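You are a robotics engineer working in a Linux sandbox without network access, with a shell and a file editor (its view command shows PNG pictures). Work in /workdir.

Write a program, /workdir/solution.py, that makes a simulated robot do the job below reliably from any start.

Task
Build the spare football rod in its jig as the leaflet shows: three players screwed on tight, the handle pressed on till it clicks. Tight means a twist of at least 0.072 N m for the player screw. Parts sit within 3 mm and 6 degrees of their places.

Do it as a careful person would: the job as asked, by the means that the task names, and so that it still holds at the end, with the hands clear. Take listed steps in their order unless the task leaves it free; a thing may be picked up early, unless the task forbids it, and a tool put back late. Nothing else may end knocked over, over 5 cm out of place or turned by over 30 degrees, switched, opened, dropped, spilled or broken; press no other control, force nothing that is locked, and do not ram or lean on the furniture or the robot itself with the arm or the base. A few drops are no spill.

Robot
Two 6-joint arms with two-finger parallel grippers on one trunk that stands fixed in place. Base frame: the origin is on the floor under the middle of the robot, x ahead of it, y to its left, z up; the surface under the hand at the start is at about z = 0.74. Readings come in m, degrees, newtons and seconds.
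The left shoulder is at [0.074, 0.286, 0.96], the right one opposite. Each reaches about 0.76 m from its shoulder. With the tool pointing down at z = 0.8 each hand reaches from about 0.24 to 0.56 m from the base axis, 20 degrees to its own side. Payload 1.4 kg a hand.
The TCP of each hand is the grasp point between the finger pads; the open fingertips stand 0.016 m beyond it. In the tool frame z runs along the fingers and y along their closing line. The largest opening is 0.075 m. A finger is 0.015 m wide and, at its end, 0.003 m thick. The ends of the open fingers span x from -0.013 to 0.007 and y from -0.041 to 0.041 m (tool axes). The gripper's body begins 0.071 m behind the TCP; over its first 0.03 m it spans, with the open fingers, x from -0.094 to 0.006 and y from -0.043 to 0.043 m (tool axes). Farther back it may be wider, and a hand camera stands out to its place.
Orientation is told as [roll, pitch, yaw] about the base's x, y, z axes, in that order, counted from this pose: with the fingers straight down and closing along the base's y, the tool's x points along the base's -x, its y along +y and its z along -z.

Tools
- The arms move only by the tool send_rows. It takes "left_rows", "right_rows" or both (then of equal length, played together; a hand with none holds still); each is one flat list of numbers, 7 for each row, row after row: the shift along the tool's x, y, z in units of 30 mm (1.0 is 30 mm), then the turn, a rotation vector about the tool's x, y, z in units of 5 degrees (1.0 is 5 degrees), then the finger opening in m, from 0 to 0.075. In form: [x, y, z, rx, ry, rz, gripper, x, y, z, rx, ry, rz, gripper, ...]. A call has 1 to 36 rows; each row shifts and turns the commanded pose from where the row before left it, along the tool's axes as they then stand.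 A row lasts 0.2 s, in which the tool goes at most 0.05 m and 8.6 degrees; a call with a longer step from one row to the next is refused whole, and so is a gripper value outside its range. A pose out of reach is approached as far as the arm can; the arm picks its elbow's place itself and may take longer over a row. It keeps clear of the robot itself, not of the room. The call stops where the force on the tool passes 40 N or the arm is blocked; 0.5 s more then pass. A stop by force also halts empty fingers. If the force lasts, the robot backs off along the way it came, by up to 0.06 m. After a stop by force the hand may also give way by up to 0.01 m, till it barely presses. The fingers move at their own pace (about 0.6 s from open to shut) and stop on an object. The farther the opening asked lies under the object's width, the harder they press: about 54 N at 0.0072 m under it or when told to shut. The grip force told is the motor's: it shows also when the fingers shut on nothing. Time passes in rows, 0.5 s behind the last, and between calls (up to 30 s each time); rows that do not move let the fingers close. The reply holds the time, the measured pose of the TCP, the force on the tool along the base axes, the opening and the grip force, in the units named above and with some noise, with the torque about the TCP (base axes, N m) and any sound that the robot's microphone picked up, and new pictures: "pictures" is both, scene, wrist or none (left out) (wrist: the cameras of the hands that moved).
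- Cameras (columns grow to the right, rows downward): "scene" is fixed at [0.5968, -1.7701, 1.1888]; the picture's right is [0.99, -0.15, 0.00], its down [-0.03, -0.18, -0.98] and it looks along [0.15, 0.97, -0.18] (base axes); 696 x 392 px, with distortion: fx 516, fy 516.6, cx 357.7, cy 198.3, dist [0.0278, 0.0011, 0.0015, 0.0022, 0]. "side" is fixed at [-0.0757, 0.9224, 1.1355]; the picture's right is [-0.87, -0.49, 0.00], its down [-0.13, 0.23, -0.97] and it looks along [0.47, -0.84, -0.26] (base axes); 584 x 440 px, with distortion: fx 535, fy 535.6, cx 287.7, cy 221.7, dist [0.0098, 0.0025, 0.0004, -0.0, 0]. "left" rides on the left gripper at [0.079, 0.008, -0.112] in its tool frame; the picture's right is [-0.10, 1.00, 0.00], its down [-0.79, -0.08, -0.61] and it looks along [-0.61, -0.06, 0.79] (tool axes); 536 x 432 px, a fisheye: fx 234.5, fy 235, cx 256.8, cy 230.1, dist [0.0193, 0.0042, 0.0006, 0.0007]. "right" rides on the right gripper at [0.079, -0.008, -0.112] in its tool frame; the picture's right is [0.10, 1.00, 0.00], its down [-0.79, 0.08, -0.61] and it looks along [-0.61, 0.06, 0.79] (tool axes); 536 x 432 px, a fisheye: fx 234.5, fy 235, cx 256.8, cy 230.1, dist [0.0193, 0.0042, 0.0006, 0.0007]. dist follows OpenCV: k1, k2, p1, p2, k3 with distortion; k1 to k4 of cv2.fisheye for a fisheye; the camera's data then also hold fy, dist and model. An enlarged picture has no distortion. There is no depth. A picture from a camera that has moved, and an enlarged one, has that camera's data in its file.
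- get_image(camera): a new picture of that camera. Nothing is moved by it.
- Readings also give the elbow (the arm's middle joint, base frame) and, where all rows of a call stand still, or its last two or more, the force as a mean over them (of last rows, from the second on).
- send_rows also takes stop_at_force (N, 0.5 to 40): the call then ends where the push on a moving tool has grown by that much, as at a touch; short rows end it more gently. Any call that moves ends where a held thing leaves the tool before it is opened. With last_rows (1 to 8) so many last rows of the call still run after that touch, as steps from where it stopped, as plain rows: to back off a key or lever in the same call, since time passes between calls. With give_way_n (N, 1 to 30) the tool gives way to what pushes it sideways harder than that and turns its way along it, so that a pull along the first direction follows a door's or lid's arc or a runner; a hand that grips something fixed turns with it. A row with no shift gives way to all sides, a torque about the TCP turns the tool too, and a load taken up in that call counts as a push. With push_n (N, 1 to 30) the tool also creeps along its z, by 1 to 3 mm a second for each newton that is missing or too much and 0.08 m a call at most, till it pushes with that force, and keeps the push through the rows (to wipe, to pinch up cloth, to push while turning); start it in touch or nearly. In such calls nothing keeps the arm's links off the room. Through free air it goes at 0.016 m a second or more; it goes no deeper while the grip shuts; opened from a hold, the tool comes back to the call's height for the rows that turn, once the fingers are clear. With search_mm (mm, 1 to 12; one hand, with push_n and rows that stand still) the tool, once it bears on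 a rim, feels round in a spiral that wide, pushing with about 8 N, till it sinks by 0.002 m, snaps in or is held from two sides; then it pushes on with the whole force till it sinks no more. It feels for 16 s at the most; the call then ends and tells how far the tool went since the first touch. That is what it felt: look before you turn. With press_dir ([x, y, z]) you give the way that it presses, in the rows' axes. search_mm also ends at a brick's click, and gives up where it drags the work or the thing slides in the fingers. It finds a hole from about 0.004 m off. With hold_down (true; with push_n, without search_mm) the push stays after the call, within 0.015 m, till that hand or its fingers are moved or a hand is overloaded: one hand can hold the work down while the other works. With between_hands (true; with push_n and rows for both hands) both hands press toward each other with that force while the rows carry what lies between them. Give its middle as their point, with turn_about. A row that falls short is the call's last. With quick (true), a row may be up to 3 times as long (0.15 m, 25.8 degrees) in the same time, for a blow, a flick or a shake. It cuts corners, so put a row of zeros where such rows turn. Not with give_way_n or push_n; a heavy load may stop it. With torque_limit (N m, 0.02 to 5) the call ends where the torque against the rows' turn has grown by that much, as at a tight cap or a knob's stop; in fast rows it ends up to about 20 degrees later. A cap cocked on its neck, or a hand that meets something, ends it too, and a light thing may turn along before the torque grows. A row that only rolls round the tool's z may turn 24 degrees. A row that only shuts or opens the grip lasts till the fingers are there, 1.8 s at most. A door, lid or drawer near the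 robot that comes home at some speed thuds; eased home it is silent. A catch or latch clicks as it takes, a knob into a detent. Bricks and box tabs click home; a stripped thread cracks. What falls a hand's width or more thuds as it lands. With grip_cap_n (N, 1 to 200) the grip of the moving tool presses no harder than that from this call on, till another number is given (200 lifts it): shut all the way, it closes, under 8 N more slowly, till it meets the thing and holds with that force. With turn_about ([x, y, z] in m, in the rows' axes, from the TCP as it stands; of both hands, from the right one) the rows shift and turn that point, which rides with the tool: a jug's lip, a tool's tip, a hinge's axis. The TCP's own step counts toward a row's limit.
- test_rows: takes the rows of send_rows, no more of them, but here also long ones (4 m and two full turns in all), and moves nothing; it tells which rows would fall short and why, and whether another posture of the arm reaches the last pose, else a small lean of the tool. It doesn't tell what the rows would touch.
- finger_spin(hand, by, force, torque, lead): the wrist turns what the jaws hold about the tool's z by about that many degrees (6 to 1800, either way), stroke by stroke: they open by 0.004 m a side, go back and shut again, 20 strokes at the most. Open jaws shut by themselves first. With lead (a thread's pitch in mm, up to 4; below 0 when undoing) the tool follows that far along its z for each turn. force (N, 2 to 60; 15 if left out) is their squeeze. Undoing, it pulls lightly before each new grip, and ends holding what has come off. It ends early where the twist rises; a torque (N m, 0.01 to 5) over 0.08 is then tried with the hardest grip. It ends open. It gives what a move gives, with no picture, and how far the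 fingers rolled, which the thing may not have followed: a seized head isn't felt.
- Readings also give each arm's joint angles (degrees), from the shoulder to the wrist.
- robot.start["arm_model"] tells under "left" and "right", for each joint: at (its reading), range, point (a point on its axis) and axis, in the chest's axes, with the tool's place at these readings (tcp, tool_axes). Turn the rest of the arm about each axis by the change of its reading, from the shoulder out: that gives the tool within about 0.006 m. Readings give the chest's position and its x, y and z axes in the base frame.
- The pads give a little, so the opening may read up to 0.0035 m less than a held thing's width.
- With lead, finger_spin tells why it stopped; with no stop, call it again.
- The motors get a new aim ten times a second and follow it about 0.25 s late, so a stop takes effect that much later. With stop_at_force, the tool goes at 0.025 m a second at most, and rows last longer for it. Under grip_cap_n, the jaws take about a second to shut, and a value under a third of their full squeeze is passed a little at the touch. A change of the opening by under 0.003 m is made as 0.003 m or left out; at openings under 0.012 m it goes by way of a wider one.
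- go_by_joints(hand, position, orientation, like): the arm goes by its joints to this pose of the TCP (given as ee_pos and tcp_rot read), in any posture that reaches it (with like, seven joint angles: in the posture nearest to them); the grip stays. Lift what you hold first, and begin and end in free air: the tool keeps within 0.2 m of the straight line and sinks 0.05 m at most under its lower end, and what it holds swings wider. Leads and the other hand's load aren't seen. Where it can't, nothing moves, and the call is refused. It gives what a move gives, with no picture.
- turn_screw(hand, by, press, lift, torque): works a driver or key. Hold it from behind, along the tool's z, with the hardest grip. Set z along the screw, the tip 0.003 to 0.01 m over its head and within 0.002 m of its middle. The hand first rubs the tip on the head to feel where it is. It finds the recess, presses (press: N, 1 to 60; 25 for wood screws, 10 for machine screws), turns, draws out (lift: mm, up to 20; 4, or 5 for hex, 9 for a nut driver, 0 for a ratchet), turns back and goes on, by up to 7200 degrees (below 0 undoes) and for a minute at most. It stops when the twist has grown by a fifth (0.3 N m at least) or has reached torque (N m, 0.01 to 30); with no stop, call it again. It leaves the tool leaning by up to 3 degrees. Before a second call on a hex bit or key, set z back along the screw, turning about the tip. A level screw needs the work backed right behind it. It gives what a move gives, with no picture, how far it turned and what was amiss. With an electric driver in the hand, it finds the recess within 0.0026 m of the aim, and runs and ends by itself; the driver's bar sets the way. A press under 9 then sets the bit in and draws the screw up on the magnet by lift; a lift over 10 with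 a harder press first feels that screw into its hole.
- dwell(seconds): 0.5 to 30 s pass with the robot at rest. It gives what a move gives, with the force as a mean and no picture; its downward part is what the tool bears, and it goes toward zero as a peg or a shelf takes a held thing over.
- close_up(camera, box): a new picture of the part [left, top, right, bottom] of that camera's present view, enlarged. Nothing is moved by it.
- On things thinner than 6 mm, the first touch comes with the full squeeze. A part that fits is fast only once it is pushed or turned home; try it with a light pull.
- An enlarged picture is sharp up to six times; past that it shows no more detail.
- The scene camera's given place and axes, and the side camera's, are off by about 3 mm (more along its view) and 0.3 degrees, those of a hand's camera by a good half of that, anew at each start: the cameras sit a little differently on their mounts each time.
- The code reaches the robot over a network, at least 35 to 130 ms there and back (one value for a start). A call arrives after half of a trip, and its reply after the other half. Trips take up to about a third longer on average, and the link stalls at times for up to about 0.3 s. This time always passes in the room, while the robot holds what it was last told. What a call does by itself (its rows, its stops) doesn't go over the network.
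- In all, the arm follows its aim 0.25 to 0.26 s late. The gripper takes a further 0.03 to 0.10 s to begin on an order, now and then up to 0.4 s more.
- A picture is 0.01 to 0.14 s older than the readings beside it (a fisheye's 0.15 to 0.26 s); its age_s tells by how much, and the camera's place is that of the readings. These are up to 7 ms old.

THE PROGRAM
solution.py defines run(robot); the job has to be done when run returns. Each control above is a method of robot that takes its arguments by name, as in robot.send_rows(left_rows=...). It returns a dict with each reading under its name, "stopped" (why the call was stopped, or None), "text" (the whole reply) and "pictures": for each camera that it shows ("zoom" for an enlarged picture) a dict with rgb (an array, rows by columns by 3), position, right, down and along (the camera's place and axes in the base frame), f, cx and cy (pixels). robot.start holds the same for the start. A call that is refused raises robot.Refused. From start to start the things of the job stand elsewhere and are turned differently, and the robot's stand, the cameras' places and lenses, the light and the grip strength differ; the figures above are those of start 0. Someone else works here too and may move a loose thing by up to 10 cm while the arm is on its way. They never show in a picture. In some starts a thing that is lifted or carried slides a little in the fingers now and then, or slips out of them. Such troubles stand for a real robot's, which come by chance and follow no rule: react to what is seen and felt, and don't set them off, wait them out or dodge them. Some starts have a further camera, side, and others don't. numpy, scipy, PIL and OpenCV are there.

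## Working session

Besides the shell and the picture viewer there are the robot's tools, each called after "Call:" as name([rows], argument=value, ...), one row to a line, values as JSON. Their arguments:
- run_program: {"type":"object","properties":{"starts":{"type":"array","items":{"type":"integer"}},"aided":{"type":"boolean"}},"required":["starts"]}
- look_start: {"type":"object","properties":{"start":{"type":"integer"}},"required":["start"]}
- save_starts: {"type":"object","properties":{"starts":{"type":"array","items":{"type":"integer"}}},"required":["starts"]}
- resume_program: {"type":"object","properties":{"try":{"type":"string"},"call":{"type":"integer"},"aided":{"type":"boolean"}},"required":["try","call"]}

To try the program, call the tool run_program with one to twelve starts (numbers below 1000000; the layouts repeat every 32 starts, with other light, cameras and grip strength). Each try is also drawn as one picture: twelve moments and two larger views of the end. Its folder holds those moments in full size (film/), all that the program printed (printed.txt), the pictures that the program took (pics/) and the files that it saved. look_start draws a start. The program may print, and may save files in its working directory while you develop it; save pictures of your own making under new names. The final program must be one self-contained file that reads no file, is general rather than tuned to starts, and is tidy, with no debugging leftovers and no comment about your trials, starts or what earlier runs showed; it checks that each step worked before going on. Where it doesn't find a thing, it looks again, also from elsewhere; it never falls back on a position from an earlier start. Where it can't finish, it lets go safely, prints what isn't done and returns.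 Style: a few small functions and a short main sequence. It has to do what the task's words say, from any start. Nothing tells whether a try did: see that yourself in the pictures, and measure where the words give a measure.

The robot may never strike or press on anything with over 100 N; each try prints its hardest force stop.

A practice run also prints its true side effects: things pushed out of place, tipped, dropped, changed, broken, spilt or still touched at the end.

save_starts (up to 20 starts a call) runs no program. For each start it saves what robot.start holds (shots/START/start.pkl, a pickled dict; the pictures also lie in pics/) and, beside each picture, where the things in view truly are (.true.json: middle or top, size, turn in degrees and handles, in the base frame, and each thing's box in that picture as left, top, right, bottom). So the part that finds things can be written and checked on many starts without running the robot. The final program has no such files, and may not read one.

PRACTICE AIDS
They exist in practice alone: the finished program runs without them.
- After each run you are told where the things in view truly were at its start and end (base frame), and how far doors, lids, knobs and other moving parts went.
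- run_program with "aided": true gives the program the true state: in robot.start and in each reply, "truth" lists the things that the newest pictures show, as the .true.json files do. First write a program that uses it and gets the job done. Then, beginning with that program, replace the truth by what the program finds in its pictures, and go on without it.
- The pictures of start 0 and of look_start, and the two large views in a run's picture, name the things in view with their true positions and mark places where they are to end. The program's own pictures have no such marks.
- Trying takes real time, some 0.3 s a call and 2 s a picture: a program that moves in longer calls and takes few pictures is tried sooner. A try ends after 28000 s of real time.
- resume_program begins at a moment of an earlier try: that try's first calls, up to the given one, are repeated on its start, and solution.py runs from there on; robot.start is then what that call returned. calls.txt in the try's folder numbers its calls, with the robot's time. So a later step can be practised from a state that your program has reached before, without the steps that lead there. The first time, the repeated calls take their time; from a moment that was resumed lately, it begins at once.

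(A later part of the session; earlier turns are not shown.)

```bash
cd /workdir && cat src/h_build.py src/i_main.py dev/hooks.py dev/h.py dev/ed.py mkstate.py n.sh show.py build.sh; cat dev/tools.py
```

```text
# ---------------------------------------------------------------- the halves and the rod

def astray(arm, half, goal):
    """How far a half's corners lie from their places; what the camera tells along its line of sight counts for less."""
    corners = np.array([(-70, 0, 0), (10, 15, 0), (10, -15, 0)]) * MM
    off, ray = apply(half.T, corners) - apply(goal, corners), unit(apply(goal, corners) - apply(arm.tool, CAMERA))
    return np.linalg.norm(off - 0.65 * ray * (off * ray).sum(1, keepdims=True), axis=1).max()


def nest_view(goal):
    return round_about(goal[:3, 3] - (0.02, 0, 0.014), 0.06)


def seat(bench, arm, goal):
    """Sets a held half down on its place again and again, each time with a better aim, till it sinks in."""
    miss = np.zeros(6)
    bench.travel(arm, arm.joints(shift(z=HOVER) @ goal @ inv(arm.hold)))
    check_hold(bench, arm, np.vstack([around(arm.held), nest_view(goal)]))
    for n in range(16):
        aim = goal @ twist(-miss * FLAT) @ shift(z=(10 if n == 0 else max(-4 - n, -10)) * MM)
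        miss += max(0.6 / (1 + n / 2), 0.3) * (arm.peck(aim, arm.hold, 23 * MM * Z) - miss)
        check_hold(bench, arm, np.vstack([around(arm.held), nest_view(goal)]))
        note('seen', n, mm(inv(goal) @ arm.held.T), 'astray %.1f' % (astray(arm, arm.held, goal) * 1000))
        if astray(arm, arm.held, goal) < 1.6 * MM:
            return
    raise Trouble('it did not go in')


def place_half(bench, shape, y):
    arm, goal = fetch(bench, shape, shift(y=y)[None])
    half = arm.held
    seat(bench, arm, goal)
    let_go(arm, goal)
    view = arm.look(np.vstack([around(half), nest_view(goal)]))
    bench.fix(arm, view)
    found = refine(bench, view, half, doubt(2, 2))
    note('END', mm(inv(goal) @ half.T), 'astray %.1f' % (astray(arm, half, goal) * 1000))
    if not found or astray(arm, half, goal) > 2.2 * MM:
        raise Trouble('it does not lie in its nest')
    half.T, half.placed = goal, True


def clear_way(bench):
    """Moves the parts that lie where the rod's end will stand over them."""
    rod = Thing(ROD, ROD_HOME)
    relief = Relief([rod])
    for shape, goals in ((FRONT, shift(y=np.array(NESTS))), (SCREW, screw_goals(NESTS[2])), (HANDLE, handle_goals())):
        for thing in bench.loose(shape):
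            points = apply(thing.T, thing.skin())
            if relief.room(relief.wide, points + round_about(0, 0.012)[:, None] + 0.015 * Z).min() < -0.01:
                bench.busy = thing
                move(bench, thing, goals, [rod])


def lay_rod(bench):
    """Lays the rod in the grooves, a little short of the stop, and slides it home."""
    rod, = bench.all(RESTING_ROD)
    goal = shift(y=-6 * MM) @ ROD_HOME
    if not refine(bench, bench.look_at(apply(rod.T, -0.23 * X), 0.22, 0.1), rod, doubt((5, 7, 1), (0.2, 0.2, 1))):
        raise Trouble('the rod is not in its rest')
    cost, arm, n, *_ = plan(bench, rod, goal[None])
    if np.isinf(cost):
        raise Trouble('no grip was found for it')
    note('plan', arm, rod, n, goal, True, cost)
    take(bench, arm, rod, n)
    rod.shape, middle = ROD, apply(arm.hold, -30 * MM * X)
    bench.add(ROD_REST, rod.T)
    arm.send([arm.aim] * 3, load=np.array([4.2 * Z, middle]))
    for place in (shift(z=0.06) @ rod.T, shift(z=0.038) @ goal):
        arm.glide(place @ inv(arm.hold), step=0.008)
    miss = np.zeros(6)
    for n, height in enumerate((16, 12, 12, -1)):
        hold = arm.hold
        check_hold(bench, arm, nest_view(shift()))
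        note('hold', mm(inv(hold) @ arm.hold))
        arm.hold = hold @ shift(x=(inv(hold) @ arm.hold)[0, 3])
        miss += 0.8 / (1 + n / 2) * (arm.peck(goal @ twist(-miss) @ shift(z=height * MM), arm.hold, 20 * MM * Z) - miss)
        note('peck', n, mm(inv(goal) @ rod.T), 'miss', (miss * 1000)[:3].round(1))
    for force, y in (((0, 0, -2), -6), ((0, 4, -1), -1), ((0, 10, -1), 2), ((0, 2, -1), 0.5)):
        arm.send([arm.joints(shift(y=y * MM) @ ROD_HOME @ inv(arm.hold))] * 5, load=np.array([force, middle]))
        note('push', force, mm(inv(ROD_HOME) @ rod.T))
    let_go(arm, ROD_HOME)
    refine(bench, bench.look_at(NESTS[1] * Y, 0.16, 0.06), rod, doubt((2, 0.3, 0.3), (4, 0.05, 0.05)))
    note('END', mm(inv(ROD_HOME) @ rod.T))
    rod.T, rod.placed = ROD_HOME, True


# ---------------------------------------------------------------- the screws

FACE = 14 * MM


def screw_goals(y):
    """A screw that stands with its tip at the mouth of a player's hole, turned this way and that."""
    return shift(y=y, z=FACE + 31 * MM) @ turn(Z, np.arange(120, 241, 15.0)) @ turn(Y, 90)


def player_seen(bench, view, y, screw):
    """Where a player shows in the view, as against its nest."""
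    T, share, _ = fit(view, FRONT, shift(y=y), doubt(1, 0.5), [screw])
    note('refine', view, Thing(FRONT, shift(y=y)), T, share)
    if share < 0.4:
        raise Trouble('the player is not in its nest')
    return T @ shift(y=-y)


def enter(bench, arm, y, goal):
    """Sets a held screw's tip down by its hole again and again, each time with a better aim, till it sinks in."""
    screw, mouth, miss = arm.held, shift(y=y, z=FACE), np.zeros(6)
    bench.travel(arm, arm.joints(shift(z=0.015) @ goal @ inv(arm.hold)))
    for n in range(20):
        view = arm.look(np.vstack([around(Thing(FRONT, shift(y=y))), screw.T[:3, 3]]))
        if not any(refine(bench, view, screw, doubt(np.array([1.5, 0.7, 0.5]) * size, (0.1, size, 2 * size))) for size in (1, 4)):
            raise Trouble('it does not sit right in the hand')
        arm.hold = inv(arm.tool) @ screw.T
        bench.fix(arm, view)
        point, eye = apply(inv(player_seen(bench, view, y, screw)), [apply(screw.T, 31 * MM * X), view.eye[:3, 3]])
        if n > 1 and abs(point[2] - FACE) < 3 * MM:
            point += (point - eye) * (FACE - point[2]) / (point - eye)[2]
        tip = pose((arm.hold @ inv(goal))[:3, :3], apply(inv(arm.tool), point))
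        aim = mouth @ twist(-miss * FLAT) @ shift(*bench.rng.normal(size=2) * n * 0.06 * MM, z=(3 if n == 0 else -6) * MM)
        note('tip', ((point - mouth[:3, 3]) / MM).round(1), 'hold', place_text(arm.hold))
        miss += max(0.6 / (1 + n / 2), 0.3) * (arm.peck(aim, tip, 16 * MM * Z) - miss)
        note('peck', n, mm(inv(mouth) @ arm.tool @ tip), 'miss', (miss * 1000)[:3].round(1))
        if (arm.tool @ tip)[2, 3] < FACE - 3 * MM:
            arm.glide(shift(z=-7 * MM) @ arm.tool, step=0.002)
            note('deep', mm(inv(mouth) @ arm.tool @ tip))
            if (arm.tool @ tip)[2, 3] < FACE - 8 * MM:
                return
            arm.glide(shift(z=15 * MM) @ arm.tool, step=0.004)
    raise Trouble('it did not go in')


def head_height(bench, arm, screw, y):
    """Looks at an upright screw; gives how far its head stands over the player."""
    view = arm.look(np.vstack([around(Thing(FRONT, shift(y=y))), (0, y, 0.035)]))
    bench.fix(arm, view)
    off = player_seen(bench, view, y, screw)
    others = [Thing(shape, off @ T) for shape, T in ((FRONT, shift(y=y)), (BACK, shift(y=y)), (ROD, ROD_HOME))]
    for higher in (0, 6, 12, -5):
        guess = off @ shift(z=higher * MM) @ screw.T
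        seen, share, _ = fit(view, SCREW, guess, doubt((2, 0.15, 0.15), (0.1, 0.5, 0.5)), others)
        note('refine', view, screw, seen, share)
        if share > 0.6:
            screw.T = inv(off) @ guess @ shift(x=(inv(guess) @ seen)[0, 3])
            return screw.T[2, 3] - 4 * MM - FACE
    raise Trouble('no screw stands in the hole')


def set_screw(bench, y):
    arm, goal = fetch(bench, SCREW, screw_goals(y))
    screw = arm.held
    enter(bench, arm, y, goal)
    let_go(arm, shift(y=y, z=FACE + 9 * MM) @ turn(Y, 90))
    note('END gap', head_height(bench, arm, screw, y))
    screw.placed = True


def on_head(place, yaw, tilt):
    """The tool's pose with the lower corners of its fingertips at the middle of a screw's head."""
    return hand_at(place, yaw, tilt) @ shift(x=-np.minimum(tilt / 6, 3.5) * MM)


def plan_stroke(bench, place):
    """The arm, the tilt and the headings, clockwise, of the longest stroke that can be made round an upright screw."""
    relief, yaws, best = Relief(bench.things), np.arange(150, -151, -5.0), []
    for arm, tilt in itertools.product(bench.arms, range(10, 41, 5)):
        q = np.array([arm.joints(on_head(place + z * Z, yaws, tilt)) for z in (3 * MM, 25 * MM)])
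        fine = (relief.admits(arm, q, 20 * MM, relief.tight - 0.02) & (spare(q) > 9)).all(0)
        ends = np.flatnonzero(np.diff(np.r_[0, fine, 0])).reshape(-1, 2)
        best += [(min(b - a, 31) - tilt / 3, arm, tilt, yaws[a + max(b - a - 31, 0) // 2:b][:31]) for a, b in ends]
    if not best:
        raise Trouble('no hand can turn it')
    return max(best, key=lambda b: b[0])[1:]


def resists(arm, way, torque):
    """Turns what the hand holds along a way; says whether the twist reached the torque before its end."""
    try:
        arm.follow(arm.joints(way), torque_limit=torque)
    except Trouble as stop:
        if 'torque' not in str(stop):
            raise
        return True
    return False


def tighten(bench, y):
    """Turns a screw in by its head, stroke by stroke, till it lies on the player and has twice borne the twist."""
    screw, place = min(bench.all(SCREW), key=lambda screw: abs(screw.T[1, 3] - y)), np.array([0, y, FACE])
    arm, tilt, yaws = plan_stroke(bench, place)
    bench.travel(arm, arm.joints(on_head(place + 0.025 * Z, yaws[0], tilt)))
    arm.wide = 20 * MM
    arm.grip(arm.wide)
    torque, borne = 0.17, 0
    for _ in range(40):
        gap = head_height(bench, arm, screw, y)
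        head = place + max(gap - MM, MM) * Z
        arm.land(on_head(head, yaws[0], tilt), 1.2 * MM)
        arm.grip(0)
        gripped, down = 6 * MM < arm.width < 10 * MM, gap < 0.6 * MM
        tight = gripped and resists(arm, on_head(head, yaws[1:], tilt), float(np.clip(torque, 0.09, 0.14)))
        note('STROKE', arm.hand, tilt, yaws[0], yaws[-1], 'gap %.2f' % (gap * 1000), arm.width, arm.reply[arm.hand + '_grip_force'], torque, tight, arm.heard)
        borne += tight and down
        torque -= 0.01 * (gripped and down and not tight)
        if borne == 2:
            return let_go(arm)
        arm.grip(arm.wide)
        turned = yaws[:np.argmin(apart(on_head(head, yaws, tilt), arm.tool)[1]) + 1]
        arm.follow(arm.joints(on_head(head + 0.012 * Z, np.r_[turned[::-2], yaws[0]], tilt)))
    raise Trouble('it did not get tight')


# ---------------------------------------------------------------- the handle

HANDLE_HOME, RUN, FLEX = shift(y=-335 * MM) @ turn(Z, 90), 45 * MM, 0.55 * MM


def handle_goals():
    """The handle just before the rod's end, on one or another of its flats."""
    return HANDLE_HOME @ shift(x=-RUN - 4 * MM) @ turn(X, np.array([0, 45, -45.0]))


def sight(bench, arm):
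    """Sees how the handle sits in the hand and where the rod's end is; gives the view."""
    handle = arm.held
    view = arm.look(np.vstack([round_about(-0.275 * Y, 0.012), apply(handle.T, round_about(0.04 * X, 0.02))]))
    if not any(refine(bench, view, handle, doubt((2 * size, 0.5, 1.5 * size), (1, 2 * size, 1))) for size in (1, 4)):
        raise Trouble('it does not sit right in the hand')
    arm.hold = inv(arm.tool) @ handle.T
    arm.fix(view, [handle], ROD_END)
    return view


def line_up(bench, arm, goal):
    miss = np.zeros(6)
    for n in range(10):
        sight(bench, arm)
        mouth = apply(inv(goal) @ arm.held.T, 0.05 * X)
        note('line', n, mm(inv(goal) @ arm.held.T), (mouth / MM).round(1), place_text(arm.hold))
        if n > 1 and np.linalg.norm(mouth[1:]) < 0.9 * MM:
            return
        miss += max(0.7 / (1 + n / 2), 0.3) * (arm.peck(goal @ twist(-miss), arm.hold, 20 * MM * Z) - miss)


def push(arm, home, along, force):
    """Aims the held handle at a place along the rod, with a force; gives how far it has truly come."""
    aim = arm.joints(shift(z=0.5 * MM) @ home @ shift(x=along + FLEX * force) @ inv(arm.hold))
    arm.send(np.linspace(arm.aim, aim, 5)[1:], load=np.array([force * Y, arm.hold[:3, 3]]))
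    note('PUSH', force, mm(inv(home) @ arm.held.T), arm.reply[arm.hand + '_force'], arm.heard)
    return (inv(home) @ arm.held.T)[0, 3] - FLEX * force


def slide_on(arm, home):
    """Pushes the handle along the rod, harder where it sticks, till it clicks; says whether it did."""
    along, force, arm.heard = -RUN - 4 * MM, 0, ''
    while force <= (8 if along < 10 * MM - RUN else 30):
        before, along = along, push(arm, home, min(along + 3 * MM, 2 * MM), force)
        if 'snap' in arm.heard:
            break
        force = force + 2 if along - before < 1.5 * MM else max(force - 2, 2)
    push(arm, home, along, 0)
    return 'snap' in arm.heard


def press_handle(bench):
    arm, goal = fetch(bench, HANDLE, handle_goals())
    handle, home = arm.held, goal @ shift(x=RUN + 4 * MM)
    bench.travel(arm, arm.joints(shift(z=0.02) @ goal @ inv(arm.hold)))
    note('bore in hand', shows_bore(bench, sight(bench, arm), handle, handle.T))
    for _ in range(4):
        line_up(bench, arm, goal)
        if slide_on(arm, home):
            sight(bench, arm)
            note('END', mm(inv(home) @ handle.T))
            handle.placed = True
            return let_go(arm, home)
        arm.glide(goal @ inv(arm.hold), step=0.004)
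    raise Trouble('it did not click')


# ---------------------------------------------------------------- the job

PLAYERS = (('left', NESTS[0]), ('right', NESTS[2]), ('middle', NESTS[1]))
STEPS = [('finding the jig', calibrate), ('finding the parts', survey),
         *(('the %s back half' % name, place_half, BACK, y) for name, y in PLAYERS),
         ('making way for the rod', clear_way), ('the rod', lay_rod),
         *(('the %s front half' % name, place_half, FRONT, y) for name, y in PLAYERS),
         *(('setting the %s screw' % name, set_screw, y) for name, y in PLAYERS),
         *(('tightening the %s screw' % name, tighten, y) for name, y in PLAYERS),
         ('the handle', press_handle)]


def attempt(bench, name, step, *arguments):
    """Tries a step a few times, freeing the hands in between; says whether it worked."""
    note('step', bench, name)
    for n in range(6):
        try:
            if n:
                free_hands(bench)
            step(bench, *arguments)
            return True
        except Trouble as trouble:
            print('%s: %s' % (name, trouble))
            note('TROUBLE', name, trouble)
            if bench.busy:
                bench.busy.troubles += 1
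    return False


def withdraw(bench):
    free_hands(bench)
    for arm in bench.arms:
        bench.park(arm)


def run(robot):
    bench = Bench(robot)
    undone = list(itertools.dropwhile(lambda step: attempt(bench, *step), STEPS))
    attempt(bench, 'taking the hands clear', withdraw)
    print('Not done: %s.' % ', '.join(step[0] for step in undone) if undone else 'The rod is built.')


# ---- dev hooks
import pickle, warnings, traceback; warnings.simplefilter("ignore")
np.set_printoptions(precision=2, suppress=True, linewidth=200)
LOG, MOVES, CTX, STATES = [], [], {}, {}
def mm(T):
    d = untwist(T); return np.r_[d[:3] * 1000, np.degrees(d[3:])].round(1)
def dump():
    pickle.dump(LOG, open('log.pkl', 'wb')); pickle.dump(MOVES, open('moves.pkl', 'wb')); pickle.dump(STATES, open('states.pkl', 'wb'))
_send = Arm.send
def send_logged(self, aims, *a, **k):
    q0, aim0 = self.q, self.aim
    try:
        return _send(self, aims, *a, **k)
    finally:
        MOVES.append(dict(n=CTX['robot'].n, hand=self.hand, q0=q0, aim0=aim0, aims=np.atleast_2d(aims), q=self.q, aim=self.aim, force=self.reply[self.hand + '_force'], torque=self.reply[self.hand + '_torque'], told=self.told, tool=self.tool, width=self.width, clock=self.reply['clock']))
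Arm.send = send_logged
class Spy:
    def __init__(self, robot):
        self._r, self.start, self.Refused, self.truth, self.n, self.pics = robot, robot.start, robot.Refused, robot.start.get('truth'), 0, 0
    def __getattr__(self, name):
        def call(**k):
            self.n += 1
            r = getattr(self._r, name)(**k)
            self.pics += len(r.get('pictures') or ())
            if r.get('truth'): self.truth = r['truth']
            if r.get('heard'): say('HEARD', r['heard'])
            if r.get('stopped') and 'torque' not in r['stopped']: say('STOPPED', r['stopped'])
            return r
        return call
NAMES = {JIG: 'jig', BACK: 'back', FRONT: 'front', HANDLE: 'handle', ROD: 'rod', RESTING_ROD: 'rrod', SCREW: 'screw', SCREW_BLOCK: 'sblock', TOOL_BLOCK: 'tblock', SCREWDRIVER: 'driver', ROD_REST: 'rest', LEAFLET: 'leaflet', UNSEEN: 'unseen', ROD_END: 'end'}
NOTES = open('notes.txt', 'w')
def say(*a):
    print('[%d]' % CTX['robot'].n, *a, file=NOTES, flush=True)
def place_text(T):
    return '(%.1f %.1f %.1f | %.1f %.1f %.1f)' % (*(T[:3, 3] * 1000), *Rotation.from_matrix(T[:3, :3]).as_euler('xyz', degrees=True))
def note(tag, *a):
    if tag in ('fix', 'refine', 'near'):
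        view, thing, T, share = a
        LOG[view.number]['items'].append((tag, NAMES.get(thing.shape, 'jig'), view.eye, thing.T, T, share))
        say('v%d' % view.number, tag, NAMES.get(thing.shape), '%.2f' % share, place_text(T), 'moved', mm(inv(thing.T) @ T))
    elif tag == 'plan':
        arm, thing, n, place, direct, cost = a; g = GRIPS[thing.shape]
        say('PLAN %.1f' % cost, arm.hand, NAMES[thing.shape], place_text(thing.T), 'grip', place_text(g.poses[n] @ inv(pose(DOWN))), round(g.openings[n], 4), 'to', place_text(place), direct)
    elif tag == 'grip':
        arm, thing, grip = a
        say('grip off', mm(inv(thing.T @ grip) @ arm.tool), 'q', arm.q.round(0))
    elif tag == 'step':
        bench, name = a; k = ([s[0] for s in STEPS] + [name]).index(name)
        say('STEP', k, name, 'clock', bench.arms[0].reply['clock'], bench.arms[1].reply['clock']); save_state(bench, k); dump()
        if k == 2:
            for t in bench.things: say('  ', NAMES[t.shape], place_text(t.T))
        if k == CTX.get('until'): raise SystemExit
    else:
        say(tag, *a)
_look = Arm.look
def look_logged(self, *a, **k):
    view = _look(self, *a, **k); view.number = len(LOG)
    LOG.append(dict(lens={k: v for k, v in view.lens.items() if k != 'rgb'}, pic=self.robot.pics - 1, eye=view.eye, free=cv2.imencode('.png', view.free)[1], items=[], truth=self.robot.truth, n=self.robot.n, tool=self.tool, hand=self.hand, width=self.width, q=self.q))
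    return view
Arm.look = look_logged
def save_state(bench, k):
    arms = []
    for a in bench.arms:
        d = {k: v for k, v in a.__dict__.items() if k not in ('robot', 'reply', 'held')}; d['lens'] = {k: v for k, v in a.lens.items() if k != 'rgb'}
        d['held'] = bench.things.index(a.held) if a.held else None; arms.append(d)
    STATES[k] = pickle.dumps(dict(things=[(NAMES[t.shape], t.T, t.placed) for t in bench.things], arms=arms, n=CTX['robot'].n, k=k, sides=bench.sides))
def restore(robot, state):
    s = pickle.loads(state); shapes = {v: k for k, v in NAMES.items()}
    bench = Bench.__new__(Bench); bench.unseen = bench.busy = None; bench.arms = []; bench.things = []; bench.sides = s['sides']; bench.rng = np.random.default_rng(0)
    for n, T, placed in s['things']:
        bench.add(shapes[n], T).placed = placed
        if n == 'unseen': bench.unseen = bench.things[-1]
    bench.jig = bench.things[0]
    for d in s['arms']:
        a = Arm.__new__(Arm); a.__dict__.update(d); a.robot = robot; a.reply = robot.start; a.lens = dict(a.lens, rgb=np.zeros((432, 536, 3))); bench.arms.append(a)
        a.held = None if a.held is None else bench.things[a.held]
    return bench, s
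_run = run
def run(robot):
    robot = CTX['robot'] = Spy(robot)
    try:
        if 'STATE' in globals():
            bench, s = restore(robot, STATE); robot.n = s['n']
            if 'experiment' in globals():
                return experiment(bench)
            undone = list(itertools.dropwhile(lambda step: attempt(bench, *step), STEPS[s['k']:]))
            attempt(bench, 'taking the hands clear', withdraw); print('undone', [u[0] for u in undone][:1])
        else:
            _run(robot)
    except SystemExit:
        pass
    except Exception:
        say(traceback.format_exc()); print(traceback.format_exc()[-600:])
    finally:
        dump()
exec(open('/tmp/core.py').read()); exec(open('/workdir/dev/tools.py').read())
def sub(path, old, new):
    s=open(path).read(); assert s.count(old)==1,(path,old,s.count(old)); open(path,'w').write(s.replace(old,new))
def between_(path, a, b, new):
    s=open(path).read(); i=s.index(a); j=s.index(b,i); open(path,'w').write(s[:i]+new+s[j:])
import sys,base64,pickle
run,k=sys.argv[1],int(sys.argv[2])
s=pickle.load(open(f'/workdir/runs/{run}/states.pkl','rb'))[k]
until=f'CTX["until"] = {sys.argv[3]}\n' if len(sys.argv)>3 else ''
open('/workdir/dev/state.py','w').write('\nimport base64\nSTATE = base64.b64decode(%r)\n'%base64.b64encode(s)+until)
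print('call',pickle.loads(s)['n'])
#!/bin/bash
# n.sh RUN FROM TO [grep -v pattern]: notes between two call numbers
awk -v a=$2 -v b=$3 '{n=substr($1,2)+0; if(n>=a && n<=b) print}' /workdir/runs/$1/notes.txt | grep -v "${4:-fix jig}" | cut -c1-${W:-140}
import sys
exec(open('/workdir/dev/h.py').read())
a=sys.argv; show(a[1],[int(x) for x in a[4:] if x!='bare'],cols=int(a[2]),scale=float(a[3]),bare='bare' in a)
#!/bin/bash
# build.sh [dev files...]: concatenates the sources (and test hooks) into solution.py
cd /workdir; cat src/*.py "$@" > solution.py; cat src/*.py > /tmp/core.py; python3 -c "import ast;ast.parse(open('solution.py').read())"
import pickle, glob, sys
from PIL import Image
np.set_printoptions(precision=3, suppress=True, linewidth=200)
def draw(view, items, scale=1, text=''):
    im = cv2.resize(view.lens['rgb'], None, fx=scale, fy=scale, interpolation=cv2.INTER_CUBIC)
    im[cv2.resize(view.free, im.shape[1::-1], interpolation=cv2.INTER_NEAREST) == 0, 2] //= 2
    for it in items:
        P, uv, n, tone = outline(view, *it)
        for u, t in zip(uv, tone):
            cv2.circle(im, tuple(int(x) for x in ((u + 0.5) * scale - 0.5) * 16), 12, (255, 0, 0) if t.any() else (0, 255, 0), -1, cv2.LINE_AA, 4)
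    cv2.putText(im, text, (5, 18), 0, 0.55, (255, 255, 0), 2)
    return im
def sheet(ims, out, cols=2, scale=1):
    if scale != 1: ims = [cv2.resize(i, None, fx=scale, fy=scale, interpolation=cv2.INTER_AREA) for i in ims]
    h = max(i.shape[0] for i in ims); w = max(i.shape[1] for i in ims)
    M = np.zeros((h * ((len(ims) + cols - 1) // cols), w * cols, 3), np.uint8)
    for k, i in enumerate(ims): M[k // cols * h:k // cols * h + i.shape[0], k % cols * w:k % cols * w + i.shape[1]] = i
    Image.fromarray(M).save(out)
def mm(T):
    d = untwist(T); return np.r_[d[:3] * 1000, np.degrees(d[3:])].round(1)
COL = [(200,0,0),(0,150,0),(0,0,220),(200,140,0),(160,0,160),(0,160,160),(0,0,0)]
def plot(series, title='', size=(430, 300), xs=None):
    im = np.full((size[1], size[0], 3), 255, np.uint8)
    lo = min(np.nanmin(s) for s in series); hi = max(np.nanmax(s) for s in series) + 1e-9
    xs = xs if xs is not None else [np.arange(len(s)) for s in series]
    x0 = min(np.min(x) for x in xs); x1 = max(np.max(x) for x in xs) + 1e-9
    f = lambda x, y: np.c_[40 + (np.asarray(x) - x0) / (x1 - x0) * (size[0] - 50), size[1] - 15 - (np.asarray(y) - lo) / (hi - lo) * (size[1] - 35)].astype(np.int32)
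    for v in np.linspace(lo, hi, 6):
        p = f([x0, x1], [v, v]); cv2.line(im, tuple(map(int, p[0])), tuple(map(int, p[1])), (220,) * 3); cv2.putText(im, '%.2f' % v, (0, int(p[0, 1])), 0, 0.35, (0, 0, 0))
    for k, (x, s) in enumerate(zip(xs, series)):
        cv2.polylines(im, [f(x, s)], False, COL[k % 7], 1, cv2.LINE_AA)
    cv2.putText(im, title + '  x:%.1f..%.1f' % (x0, x1), (60, 12), 0, 0.45, (0, 0, 0)); return im
def load(run, numbers=None):
    out = pickle.load(open(f'/workdir/runs/{run}/log.pkl', 'rb'))
    pics = sorted((p for p in glob.glob(f'/workdir/runs/{run}/pics/*.png') if '/000_' not in p), key=lambda p: int(p.split('/')[-1].split('_')[0]))
    for k, r in enumerate(out):
        if numbers is not None and k not in numbers: continue
        if 'pic' in r:
            r['lens']['rgb'] = np.array(Image.open(pics[r['pic']]).convert('RGB'))
            v = View(r['lens'], r['eye']); v.free = cv2.imdecode(r['free'], 0)
        else:
            v = View(r['lens'], r['eye']); v.free = np.unpackbits(r['free'])[:v.free.size].reshape(v.free.shape)
        r['view'] = v
    return out
def bundle(make, par, free, obs, rounds=4):
    """obs: [view, T, others]"""
    for it in range(rounds):
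        shape = make(par); H = np.zeros((len(free),) * 2); g = np.zeros(len(free)); ss = nn = 0
        shapes = [make({**par, k: par[k] + 1e-6}) for k in free]
        for o in obs:
            o[1], share, _ = fit(o[0], shape, o[1], doubt(3, 3), o[2], rough=False)
            if share < 0.35: continue
            P, uv, n, tone = outline(o[0], shape, o[1], o[2])
            off, st = peaks(o[0], uv, n, tone, 5)
            w = st * np.exp(-0.5 * (off / (2.5 if it < rounds / 2 else 1.2)) ** 2); w /= w.sum(1, keepdims=True) + .15
            r = (w * off).sum(1) / (w.sum(1) + 1e-9); w = w.sum(1)
            Jp = np.einsum('ni,nij->nj', n, motion(o[0], o[1], P, uv))
            us = [outline(o[0], s, o[1], o[2])[1] for s in shapes]
            if any(len(u) != len(uv) for u in us): print('skip'); continue
            Js = np.stack([((u - uv) * n).sum(1) / 1e-6 for u in us], 1)
            A = Jp.T * w @ Jp + np.eye(6); B = Jp.T * w @ Js
            H += Js.T * w @ Js - B.T @ np.linalg.solve(A, B)
            g += Js.T * w @ r - B.T @ np.linalg.solve(A, Jp.T * w @ r)
            ss += (w * r * r).sum(); nn += w.sum()
        d = np.linalg.solve(H + np.eye(len(free)) * 3, g)
        for k, v in zip(free, d): par[k] += float(np.clip(v, -1, 1))
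    print('rms %.2f' % np.sqrt(ss / nn), {k: round(par[k], 2) for k in free})
def truths(L):
    """name -> list of (xy in jig frame, yaw)"""
    th = {}
    for r in L:
        for t in (r.get('truth') or []):
            if 'size' in t: th[(t['name'], tuple(t['centre']))] = t
    o = np.array([t['centre'] for t in th.values() if t['name'] == 'screw block'][0][:2]) + (.061, .33)
    out = {}
    for t in th.values(): out.setdefault(t['name'], []).append((np.array(t['centre'][:2]) - o, t['yaw']))
    return out
def note(*a): pass
SHAPES = dict(jig=JIG, back=BACK, front=FRONT, handle=HANDLE, rod=ROD, rrod=RESTING_ROD, screw=SCREW, sblock=SCREW_BLOCK, tblock=TOOL_BLOCK, driver=SCREWDRIVER, rest=ROD_REST, leaflet=LEAFLET, end=ROD_END)
def show(run, numbers, out='/tmp/a.png', cols=3, scale=1, bare=False):
    L = load(run, numbers); ims = []
    for k in numbers:
        r = L[k]; last = {}
        for tag, name, eye, T0, T, share in r['items']: last[name] = (SHAPES[name], r['eye'] @ inv(eye) @ T, share)
        ims.append(draw(r['view'], [] if bare else [x[:2] for x in last.values()], 1, 'v%d ' % k + ' '.join('%s %.2f' % (n, x[2]) for n, x in last.items())))
    sheet(ims, out, cols, scale)
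class _R: pass
def offline(n):
    rb = _R(); rb.start = pickle.load(open(f'/workdir/shots/{n}/start.pkl', 'rb')); b = Bench(rb)
    things, errors = pickle.load(open(f'/workdir/dev/lay{n}.pkl', 'rb'))
    b.things = [Thing(SHAPES[k], T) for k, T in things]
    for a, e in zip(b.arms, errors): a.error = e
    return b
def state(run, k):
    """The bench as it was before step k of a run."""
    s = pickle.loads(pickle.load(open(f'/workdir/runs/{run}/states.pkl', 'rb'))[k])
    bench = Bench.__new__(Bench); bench.unseen = bench.busy = None; bench.arms = []; bench.things = []; bench.sides = s['sides']; bench.rng = np.random.default_rng(0)
    shapes = dict(SHAPES, unseen=UNSEEN)
    for n, T, placed in s['things']:
        bench.add(shapes[n], T).placed = placed
        if n == 'unseen': bench.unseen = bench.things[-1]
    bench.jig = bench.things[0]
    for d in s['arms']:
        a = Arm.__new__(Arm); a.__dict__.update(d); a.held = None; bench.arms.append(a)
    return bench
def fake(bench):
    def follow(self, way, *a, **k): self.q = self.aim = np.atleast_2d(way)[-1]; print('  move', self.hand, len(way), self.q.round())
    Arm.follow = follow; Arm.look = lambda self, *a: None; Bench.fix = lambda *a: None
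```

```bash
cd /workdir && ls runs | tail -12 && ls runs/032_start0 && for s in 0 1 2 3 4 10; do echo "== $s"; grep -E "STEP|TROUBLE" runs/032_start$s/notes.txt | cut -c1-120; done
```

```text
027_start10
028_start10
029_start10
030_start10
031_start0
031_start10
032_start0
032_start1
032_start10
032_start2
032_start3
032_start4
calls.txt
film
film.png
log.pkl
moves.pkl
notes.txt
pics
printed.txt
solution.py
states.pkl
== 0
[0] STEP 0 finding the jig clock 0.0 0.0
[34] STEP 1 finding the parts clock 34.9 56.2
[89] STEP 2 the left back half clock 149.1 159.7
[117] STEP 3 the right back half clock 200.8 166.4
[162] STEP 4 the middle back half clock 214.8 262.0
[219] STEP 5 making way for the rod clock 344.5 269.1
[219] STEP 6 the rod clock 344.5 269.1
[269] STEP 7 the left front half clock 424.2 366.6
[323] STEP 8 the right front half clock 511.1 478.2
[384] STEP 9 the middle front half clock 517.4 591.1
[461] STEP 10 setting the left screw clock 690.0 638.6
[499] TROUBLE setting the left screw no screw stands in the hole
[547] STEP 11 setting the right screw clock 698.3 823.3
[591] TROUBLE setting the right screw the player is not in its nest
[618] TROUBLE setting the right screw the player is not in its nest
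[656] TROUBLE setting the right screw the player is not in its nest
[733] TROUBLE setting the right screw the player is not in its nest
[763] TROUBLE setting the right screw the player is not in its nest
[791] TROUBLE setting the right screw the player is not in its nest
[791] STEP 17 taking the hands clear clock 1108.3 1235.8
== 1
[0] STEP 0 finding the jig clock 0.0 0.0
[36] STEP 1 finding the parts clock 37.2 57.4
[93] STEP 2 the left back half clock 147.2 164.5
[194] STEP 3 the right back half clock 313.3 212.7
[330] TROUBLE the right back half it did not go in
[409] STEP 4 the middle back half clock 640.1 556.8
[455] TROUBLE the middle back half the part was not found
[502] TROUBLE the middle back half the part was not found
[551] TROUBLE the middle back half the part was not found
[598] TROUBLE the middle back half the part was not found
[645] TROUBLE the middle back half the part was not found
[692] TROUBLE the middle back half the part was not found
[692] STEP 17 taking the hands clear clock 1148.8 1118.0
== 2
[0] STEP 0 finding the jig clock 0.0 0.0
[34] STEP 1 finding the parts clock 31.9 56.5
[89] STEP 2 the left back half clock 147.7 161.5
[118] STEP 3 the right back half clock 205.7 171.3
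[182] TROUBLE the right back half it did not go in
[259] TROUBLE the right back half it did not go in
[337] TROUBLE the right back half it did not go in
[422] STEP 4 the middle back half clock 586.6 521.7
[488] TROUBLE the middle back half it did not go in
[561] TROUBLE the middle back half it did not go in
[640] TROUBLE the middle back half it did not go in
[761] TROUBLE the middle back half it did not go in
[843] TROUBLE the middle back half it did not go in
[884] STEP 5 making way for the rod clock 1126.8 897.3
[928] STEP 6 the rod clock 1133.5 1196.6
[971] STEP 7 the left front half clock 1263.8 1211.3
[996] STEP 8 the right front half clock 1296.1 1211.3
[1029] STEP 9 the middle front half clock 1313.1 1348.3
[1078] STEP 10 setting the left screw clock 1425.4 1394.5
[1147] STEP 11 setting the right screw clock 1535.8 1474.9
[1195] STEP 12 setting the middle screw clock 1543.3 1616.6
[1243] STEP 13 tightening the left screw clock 1543.3 1695.9
[1251] TROUBLE tightening the left screw no screw stands in the hole
[1377] STEP 14 tightening the right screw clock 2069.1 1707.0
[1493] TROUBLE tightening the right screw no screw stands in the hole
[1532] TROUBLE tightening the right screw no screw stands in the hole
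[1539] TROUBLE tightening the right screw no screw stands in the hole
[1575] STEP 15 tightening the middle screw clock 2073.7 2510.9
[1756] STEP 16 the handle clock 2951.1 2518.9
[1811] STEP 17 taking the hands clear clock 2957.3 3032.0
== 3
[0] STEP 0 finding the jig clock 0.0 0.0
[35] STEP 1 finding the parts clock 34.2 59.9
[92] STEP 2 the left back half clock 156.5 169.3
[119] STEP 3 the right back half clock 211.3 177.4
[195] TROUBLE the right back half it does not lie in its nest
[259] TROUBLE the right back half it did not go in
[299] STEP 4 the middle back half clock 278.1 438.6
[393] TROUBLE the middle back half it did not go in
[470] TROUBLE the middle back half it did not go in
[513] STEP 5 making way for the rod clock 696.2 447.1
[513] STEP 6 the rod clock 696.2 447.1
[563] STEP 7 the left front half clock 775.3 718.2
[632] STEP 8 the right front half clock 879.5 830.1
[641] TROUBLE the right front half it is not where it was
[682] TROUBLE the right front half it does not lie in its nest
[709] STEP 9 the middle front half clock 885.2 977.0
[763] STEP 10 setting the left screw clock 1056.2 1021.2
[794] STEP 11 setting the right screw clock 1063.7 1110.6
[805] TROUBLE setting the right screw the fingers did not shut on it
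[819] TROUBLE setting the right screw the fingers did not shut on it
[931] TROUBLE setting the right screw it did not go in
[1004] TROUBLE setting the right screw it did not go in
[1083] TROUBLE setting the right screw it did not go in
[1210] TROUBLE setting the right screw it did not go in
[1210] STEP 17 taking the hands clear clock 1624.9 1719.1
== 4
[0] STEP 0 finding the jig clock 0.0 0.0
[34] STEP 1 finding the parts clock 37.7 61.8
[93] STEP 2 the left back half clock 155.9 172.7
[124] STEP 3 the right back half clock 220.9 182.7
[161] STEP 4 the middle back half clock 268.1 182.7
[186] STEP 5 making way for the rod clock 306.5 182.7
[220] STEP 6 the rod clock 313.5 360.2
[262] STEP 7 the left front half clock 423.4 372.4
[289] STEP 8 the right front half clock 460.3 372.4
[318] STEP 9 the middle front half clock 512.3 479.9
[327] TROUBLE the middle front half it is not where it was
[367] STEP 10 setting the left screw clock 520.9 586.4
[377] TROUBLE setting the left screw the arm cannot go that way
[378] TROUBLE setting the left screw the arm cannot go that way
[379] TROUBLE setting the left screw the arm cannot go that way
[380] TROUBLE setting the left screw the arm cannot go that way
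[381] TROUBLE setting the left screw the arm cannot go that way
[382] TROUBLE setting the left screw the arm cannot go that way
[382] STEP 17 taking the hands clear clock 520.9 597.2
[383] TROUBLE taking the hands clear the arm cannot go that way
[384] TROUBLE taking the hands clear the arm cannot go that way
[385] TROUBLE taking the hands clear the arm cannot go that way
[386] TROUBLE taking the hands clear the arm cannot go that way
[387] TROUBLE taking the hands clear the arm cannot go that way
[388] TROUBLE taking the hands clear the arm cannot go that way
== 10
[0] STEP 0 finding the jig clock 0.0 0.0
[34] STEP 1 finding the parts clock 34.6 54.8
[91] STEP 2 the left back half clock 148.4 162.3
[121] STEP 3 the right back half clock 209.4 170.5
[150] STEP 4 the middle back half clock 249.3 170.5
[178] STEP 5 making way for the rod clock 284.2 170.5
[178] STEP 6 the rod clock 284.2 170.5
[229] STEP 7 the left front half clock 359.9 307.1
[263] STEP 8 the right front half clock 405.7 307.1
[294] STEP 9 the middle front half clock 411.4 450.6
[351] STEP 10 setting the left screw clock 535.1 494.2
[412] STEP 11 setting the right screw clock 630.2 581.8
[421] TROUBLE setting the right screw it is not where it was
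[431] TROUBLE setting the right screw it is not where it was
[541] TROUBLE setting the right screw it did not go in
[684] TROUBLE setting the right screw it did not go in
[728] TROUBLE setting the right screw no screw stands in the hole
[732] TROUBLE setting the right screw no grip was found for it
[732] STEP 17 taking the hands clear clock 888.2 1052.3
```

View /workdir/runs/032_start2/film.png

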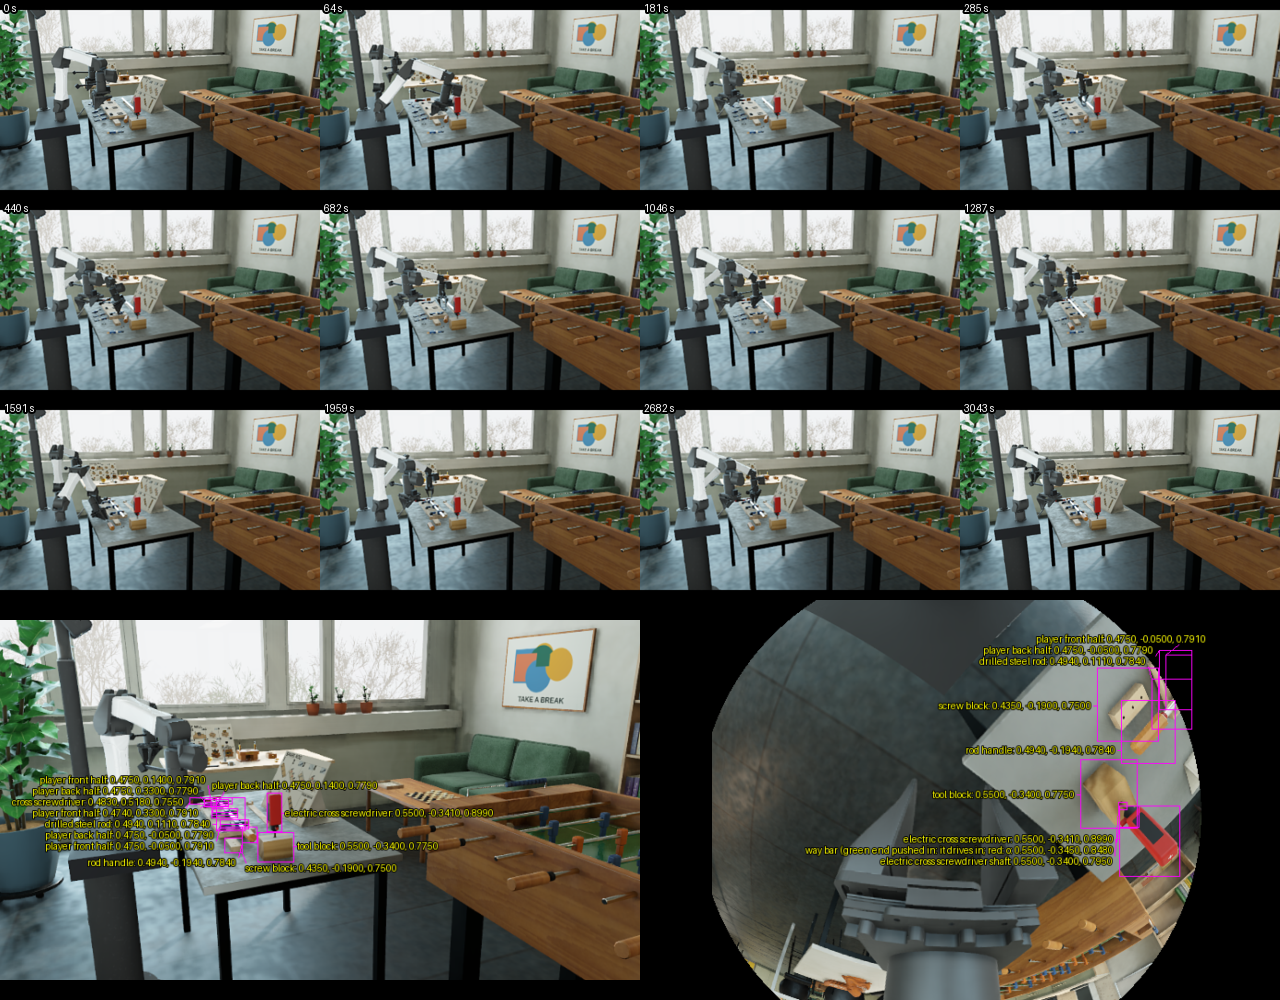

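```bash
cd /workdir && W=170 ./n.sh 032_start0 323 384
```

```text
[323] v77 refine front 0.79 (-0.2 189.8 -0.1 | 0.2 0.0 -0.4) moved [-0.2 -0.2 -0.1  0.2  0.  -0.4]
[323] END [-0.2 -0.2 -0.1  0.2  0.  -0.4] astray 0.4
[323] STEP 8 the right front half clock 511.1 478.2
[328] v78 refine front 0.95 (-143.3 -481.5 -45.9 | 0.2 -0.1 172.8) moved [-0.2 -0.  -1.9  0.2 -0.1 -3.2]
[328] PLAN 7.3 right front (-143.3 -481.5 -45.9 | 0.2 -0.1 172.8) grip (-15.6 -0.0 21.5 | 0.0 -5.0 180.0) 0.046 to (-140.0 -470.0 -44.0 | 0.0 0.0 -120.0) False
[332] v79 refine front 0.97 (-142.5 -481.2 -44.4 | 0.5 -0.0 172.5) moved [-0.7 -0.4  1.6  0.3  0.  -0.3]
[334] v80 refine front 0.97 (-142.3 -481.9 -44.3 | 0.6 -0.1 172.9) moved [-0.2  0.6  0.1  0.1 -0.   0.4]
[339] grip off [ 0.9 -0.2  0.6  0.2  0.1  0.1] q [-23.  35. 112.  26.  -1. -18.]
[340] width 0.0291
[352] v81 refine front 0.85 (-142.5 -467.5 -44.9 | -0.5 -0.9 -119.3) moved [-0.9 -3.4 -0.9 -0.5 -0.9  0.7]
[352] PLAN 0.0 right front (-142.5 -467.5 -44.9 | -0.5 -0.9 -119.3) grip (-18.4 0.0 21.5 | 0.0 -5.0 0.0) 0.046 to (0.0 -190.0 0.0 | 0.0 0.0 0.0) True
[356] v82 refine front 0.97 (-143.1 -470.3 -43.1 | -0.2 -0.4 -119.8) moved [ 2.7  0.8  1.8  0.3  0.5 -0.5]
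[358] v83 refine front 0.97 (-143.0 -470.5 -43.6 | -0.1 -0.4 -119.9) moved [ 0.1  0.2 -0.5  0.2  0.  -0.1]
[361] grip off [ 0.7 -0.5 -0.4  0.2 -0.1 -0.1] q [-25.  28. 124.  27.  -7.  92.]
[362] width 0.0291
[367] v84 refine front 0.93 (-0.9 -189.6 26.8 | -1.0 0.1 -0.2) moved [ 0.2  0.3 -0.5 -0.7 -0.1  0.3]
[369] v85 refine front 0.79 (-2.1 -190.5 12.3 | 0.7 1.0 -0.3) moved [-1.7 -0.2  1.1  0.5  1.   0.2]
[369] seen 0 [-2.4 -1.  12.3  0.6  1.1 -0.4] astray 7.3
[371] v86 refine front 0.87 (2.5 -188.8 3.3 | 0.1 0.2 -0.1) moved [ 1.1 -0.2 -1.5 -0.2  0.6 -0.2]
[371] seen 1 [ 2.7  1.6  3.5  0.2  0.1 -0.1] astray 4.7
[374] v87 refine front 0.81 (-3.4 -188.9 5.7 | 0.5 1.3 0.6) moved [-2.4  0.1  2.2  0.5  1.3  0.6]
[374] seen 2 [-3.6  1.2  5.7  0.5  1.3  0.6] astray 3.2
[377] v88 refine front 0.82 (1.3 -189.1 5.0 | 0.6 0.0 0.3) moved [ 1.2  0.3 -1.5  0.2  0.   0.1]
[377] seen 3 [ 1.5  1.3  5.3  0.7 -0.   0.1] astray 5.2
[380] v89 refine front 0.92 (0.2 -190.0 1.3 | -0.1 -0.5 -0.3) moved [ 0.6 -0.3 -0.5 -0.6 -0.5 -0.5]
[380] seen 4 [ 0.   0.1  1.2 -0.1 -0.5 -0.3] astray 1.0
[384] v90 refine front 0.92 (0.3 -189.8 0.1 | 0.1 -0.1 -0.3) moved [ 0.3  0.2  0.1  0.1 -0.1 -0.3]
[384] END [ 0.3  0.2  0.1  0.1 -0.1 -0.3] astray 0.6
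[384] STEP 9 the middle front half clock 517.4 591.1
```

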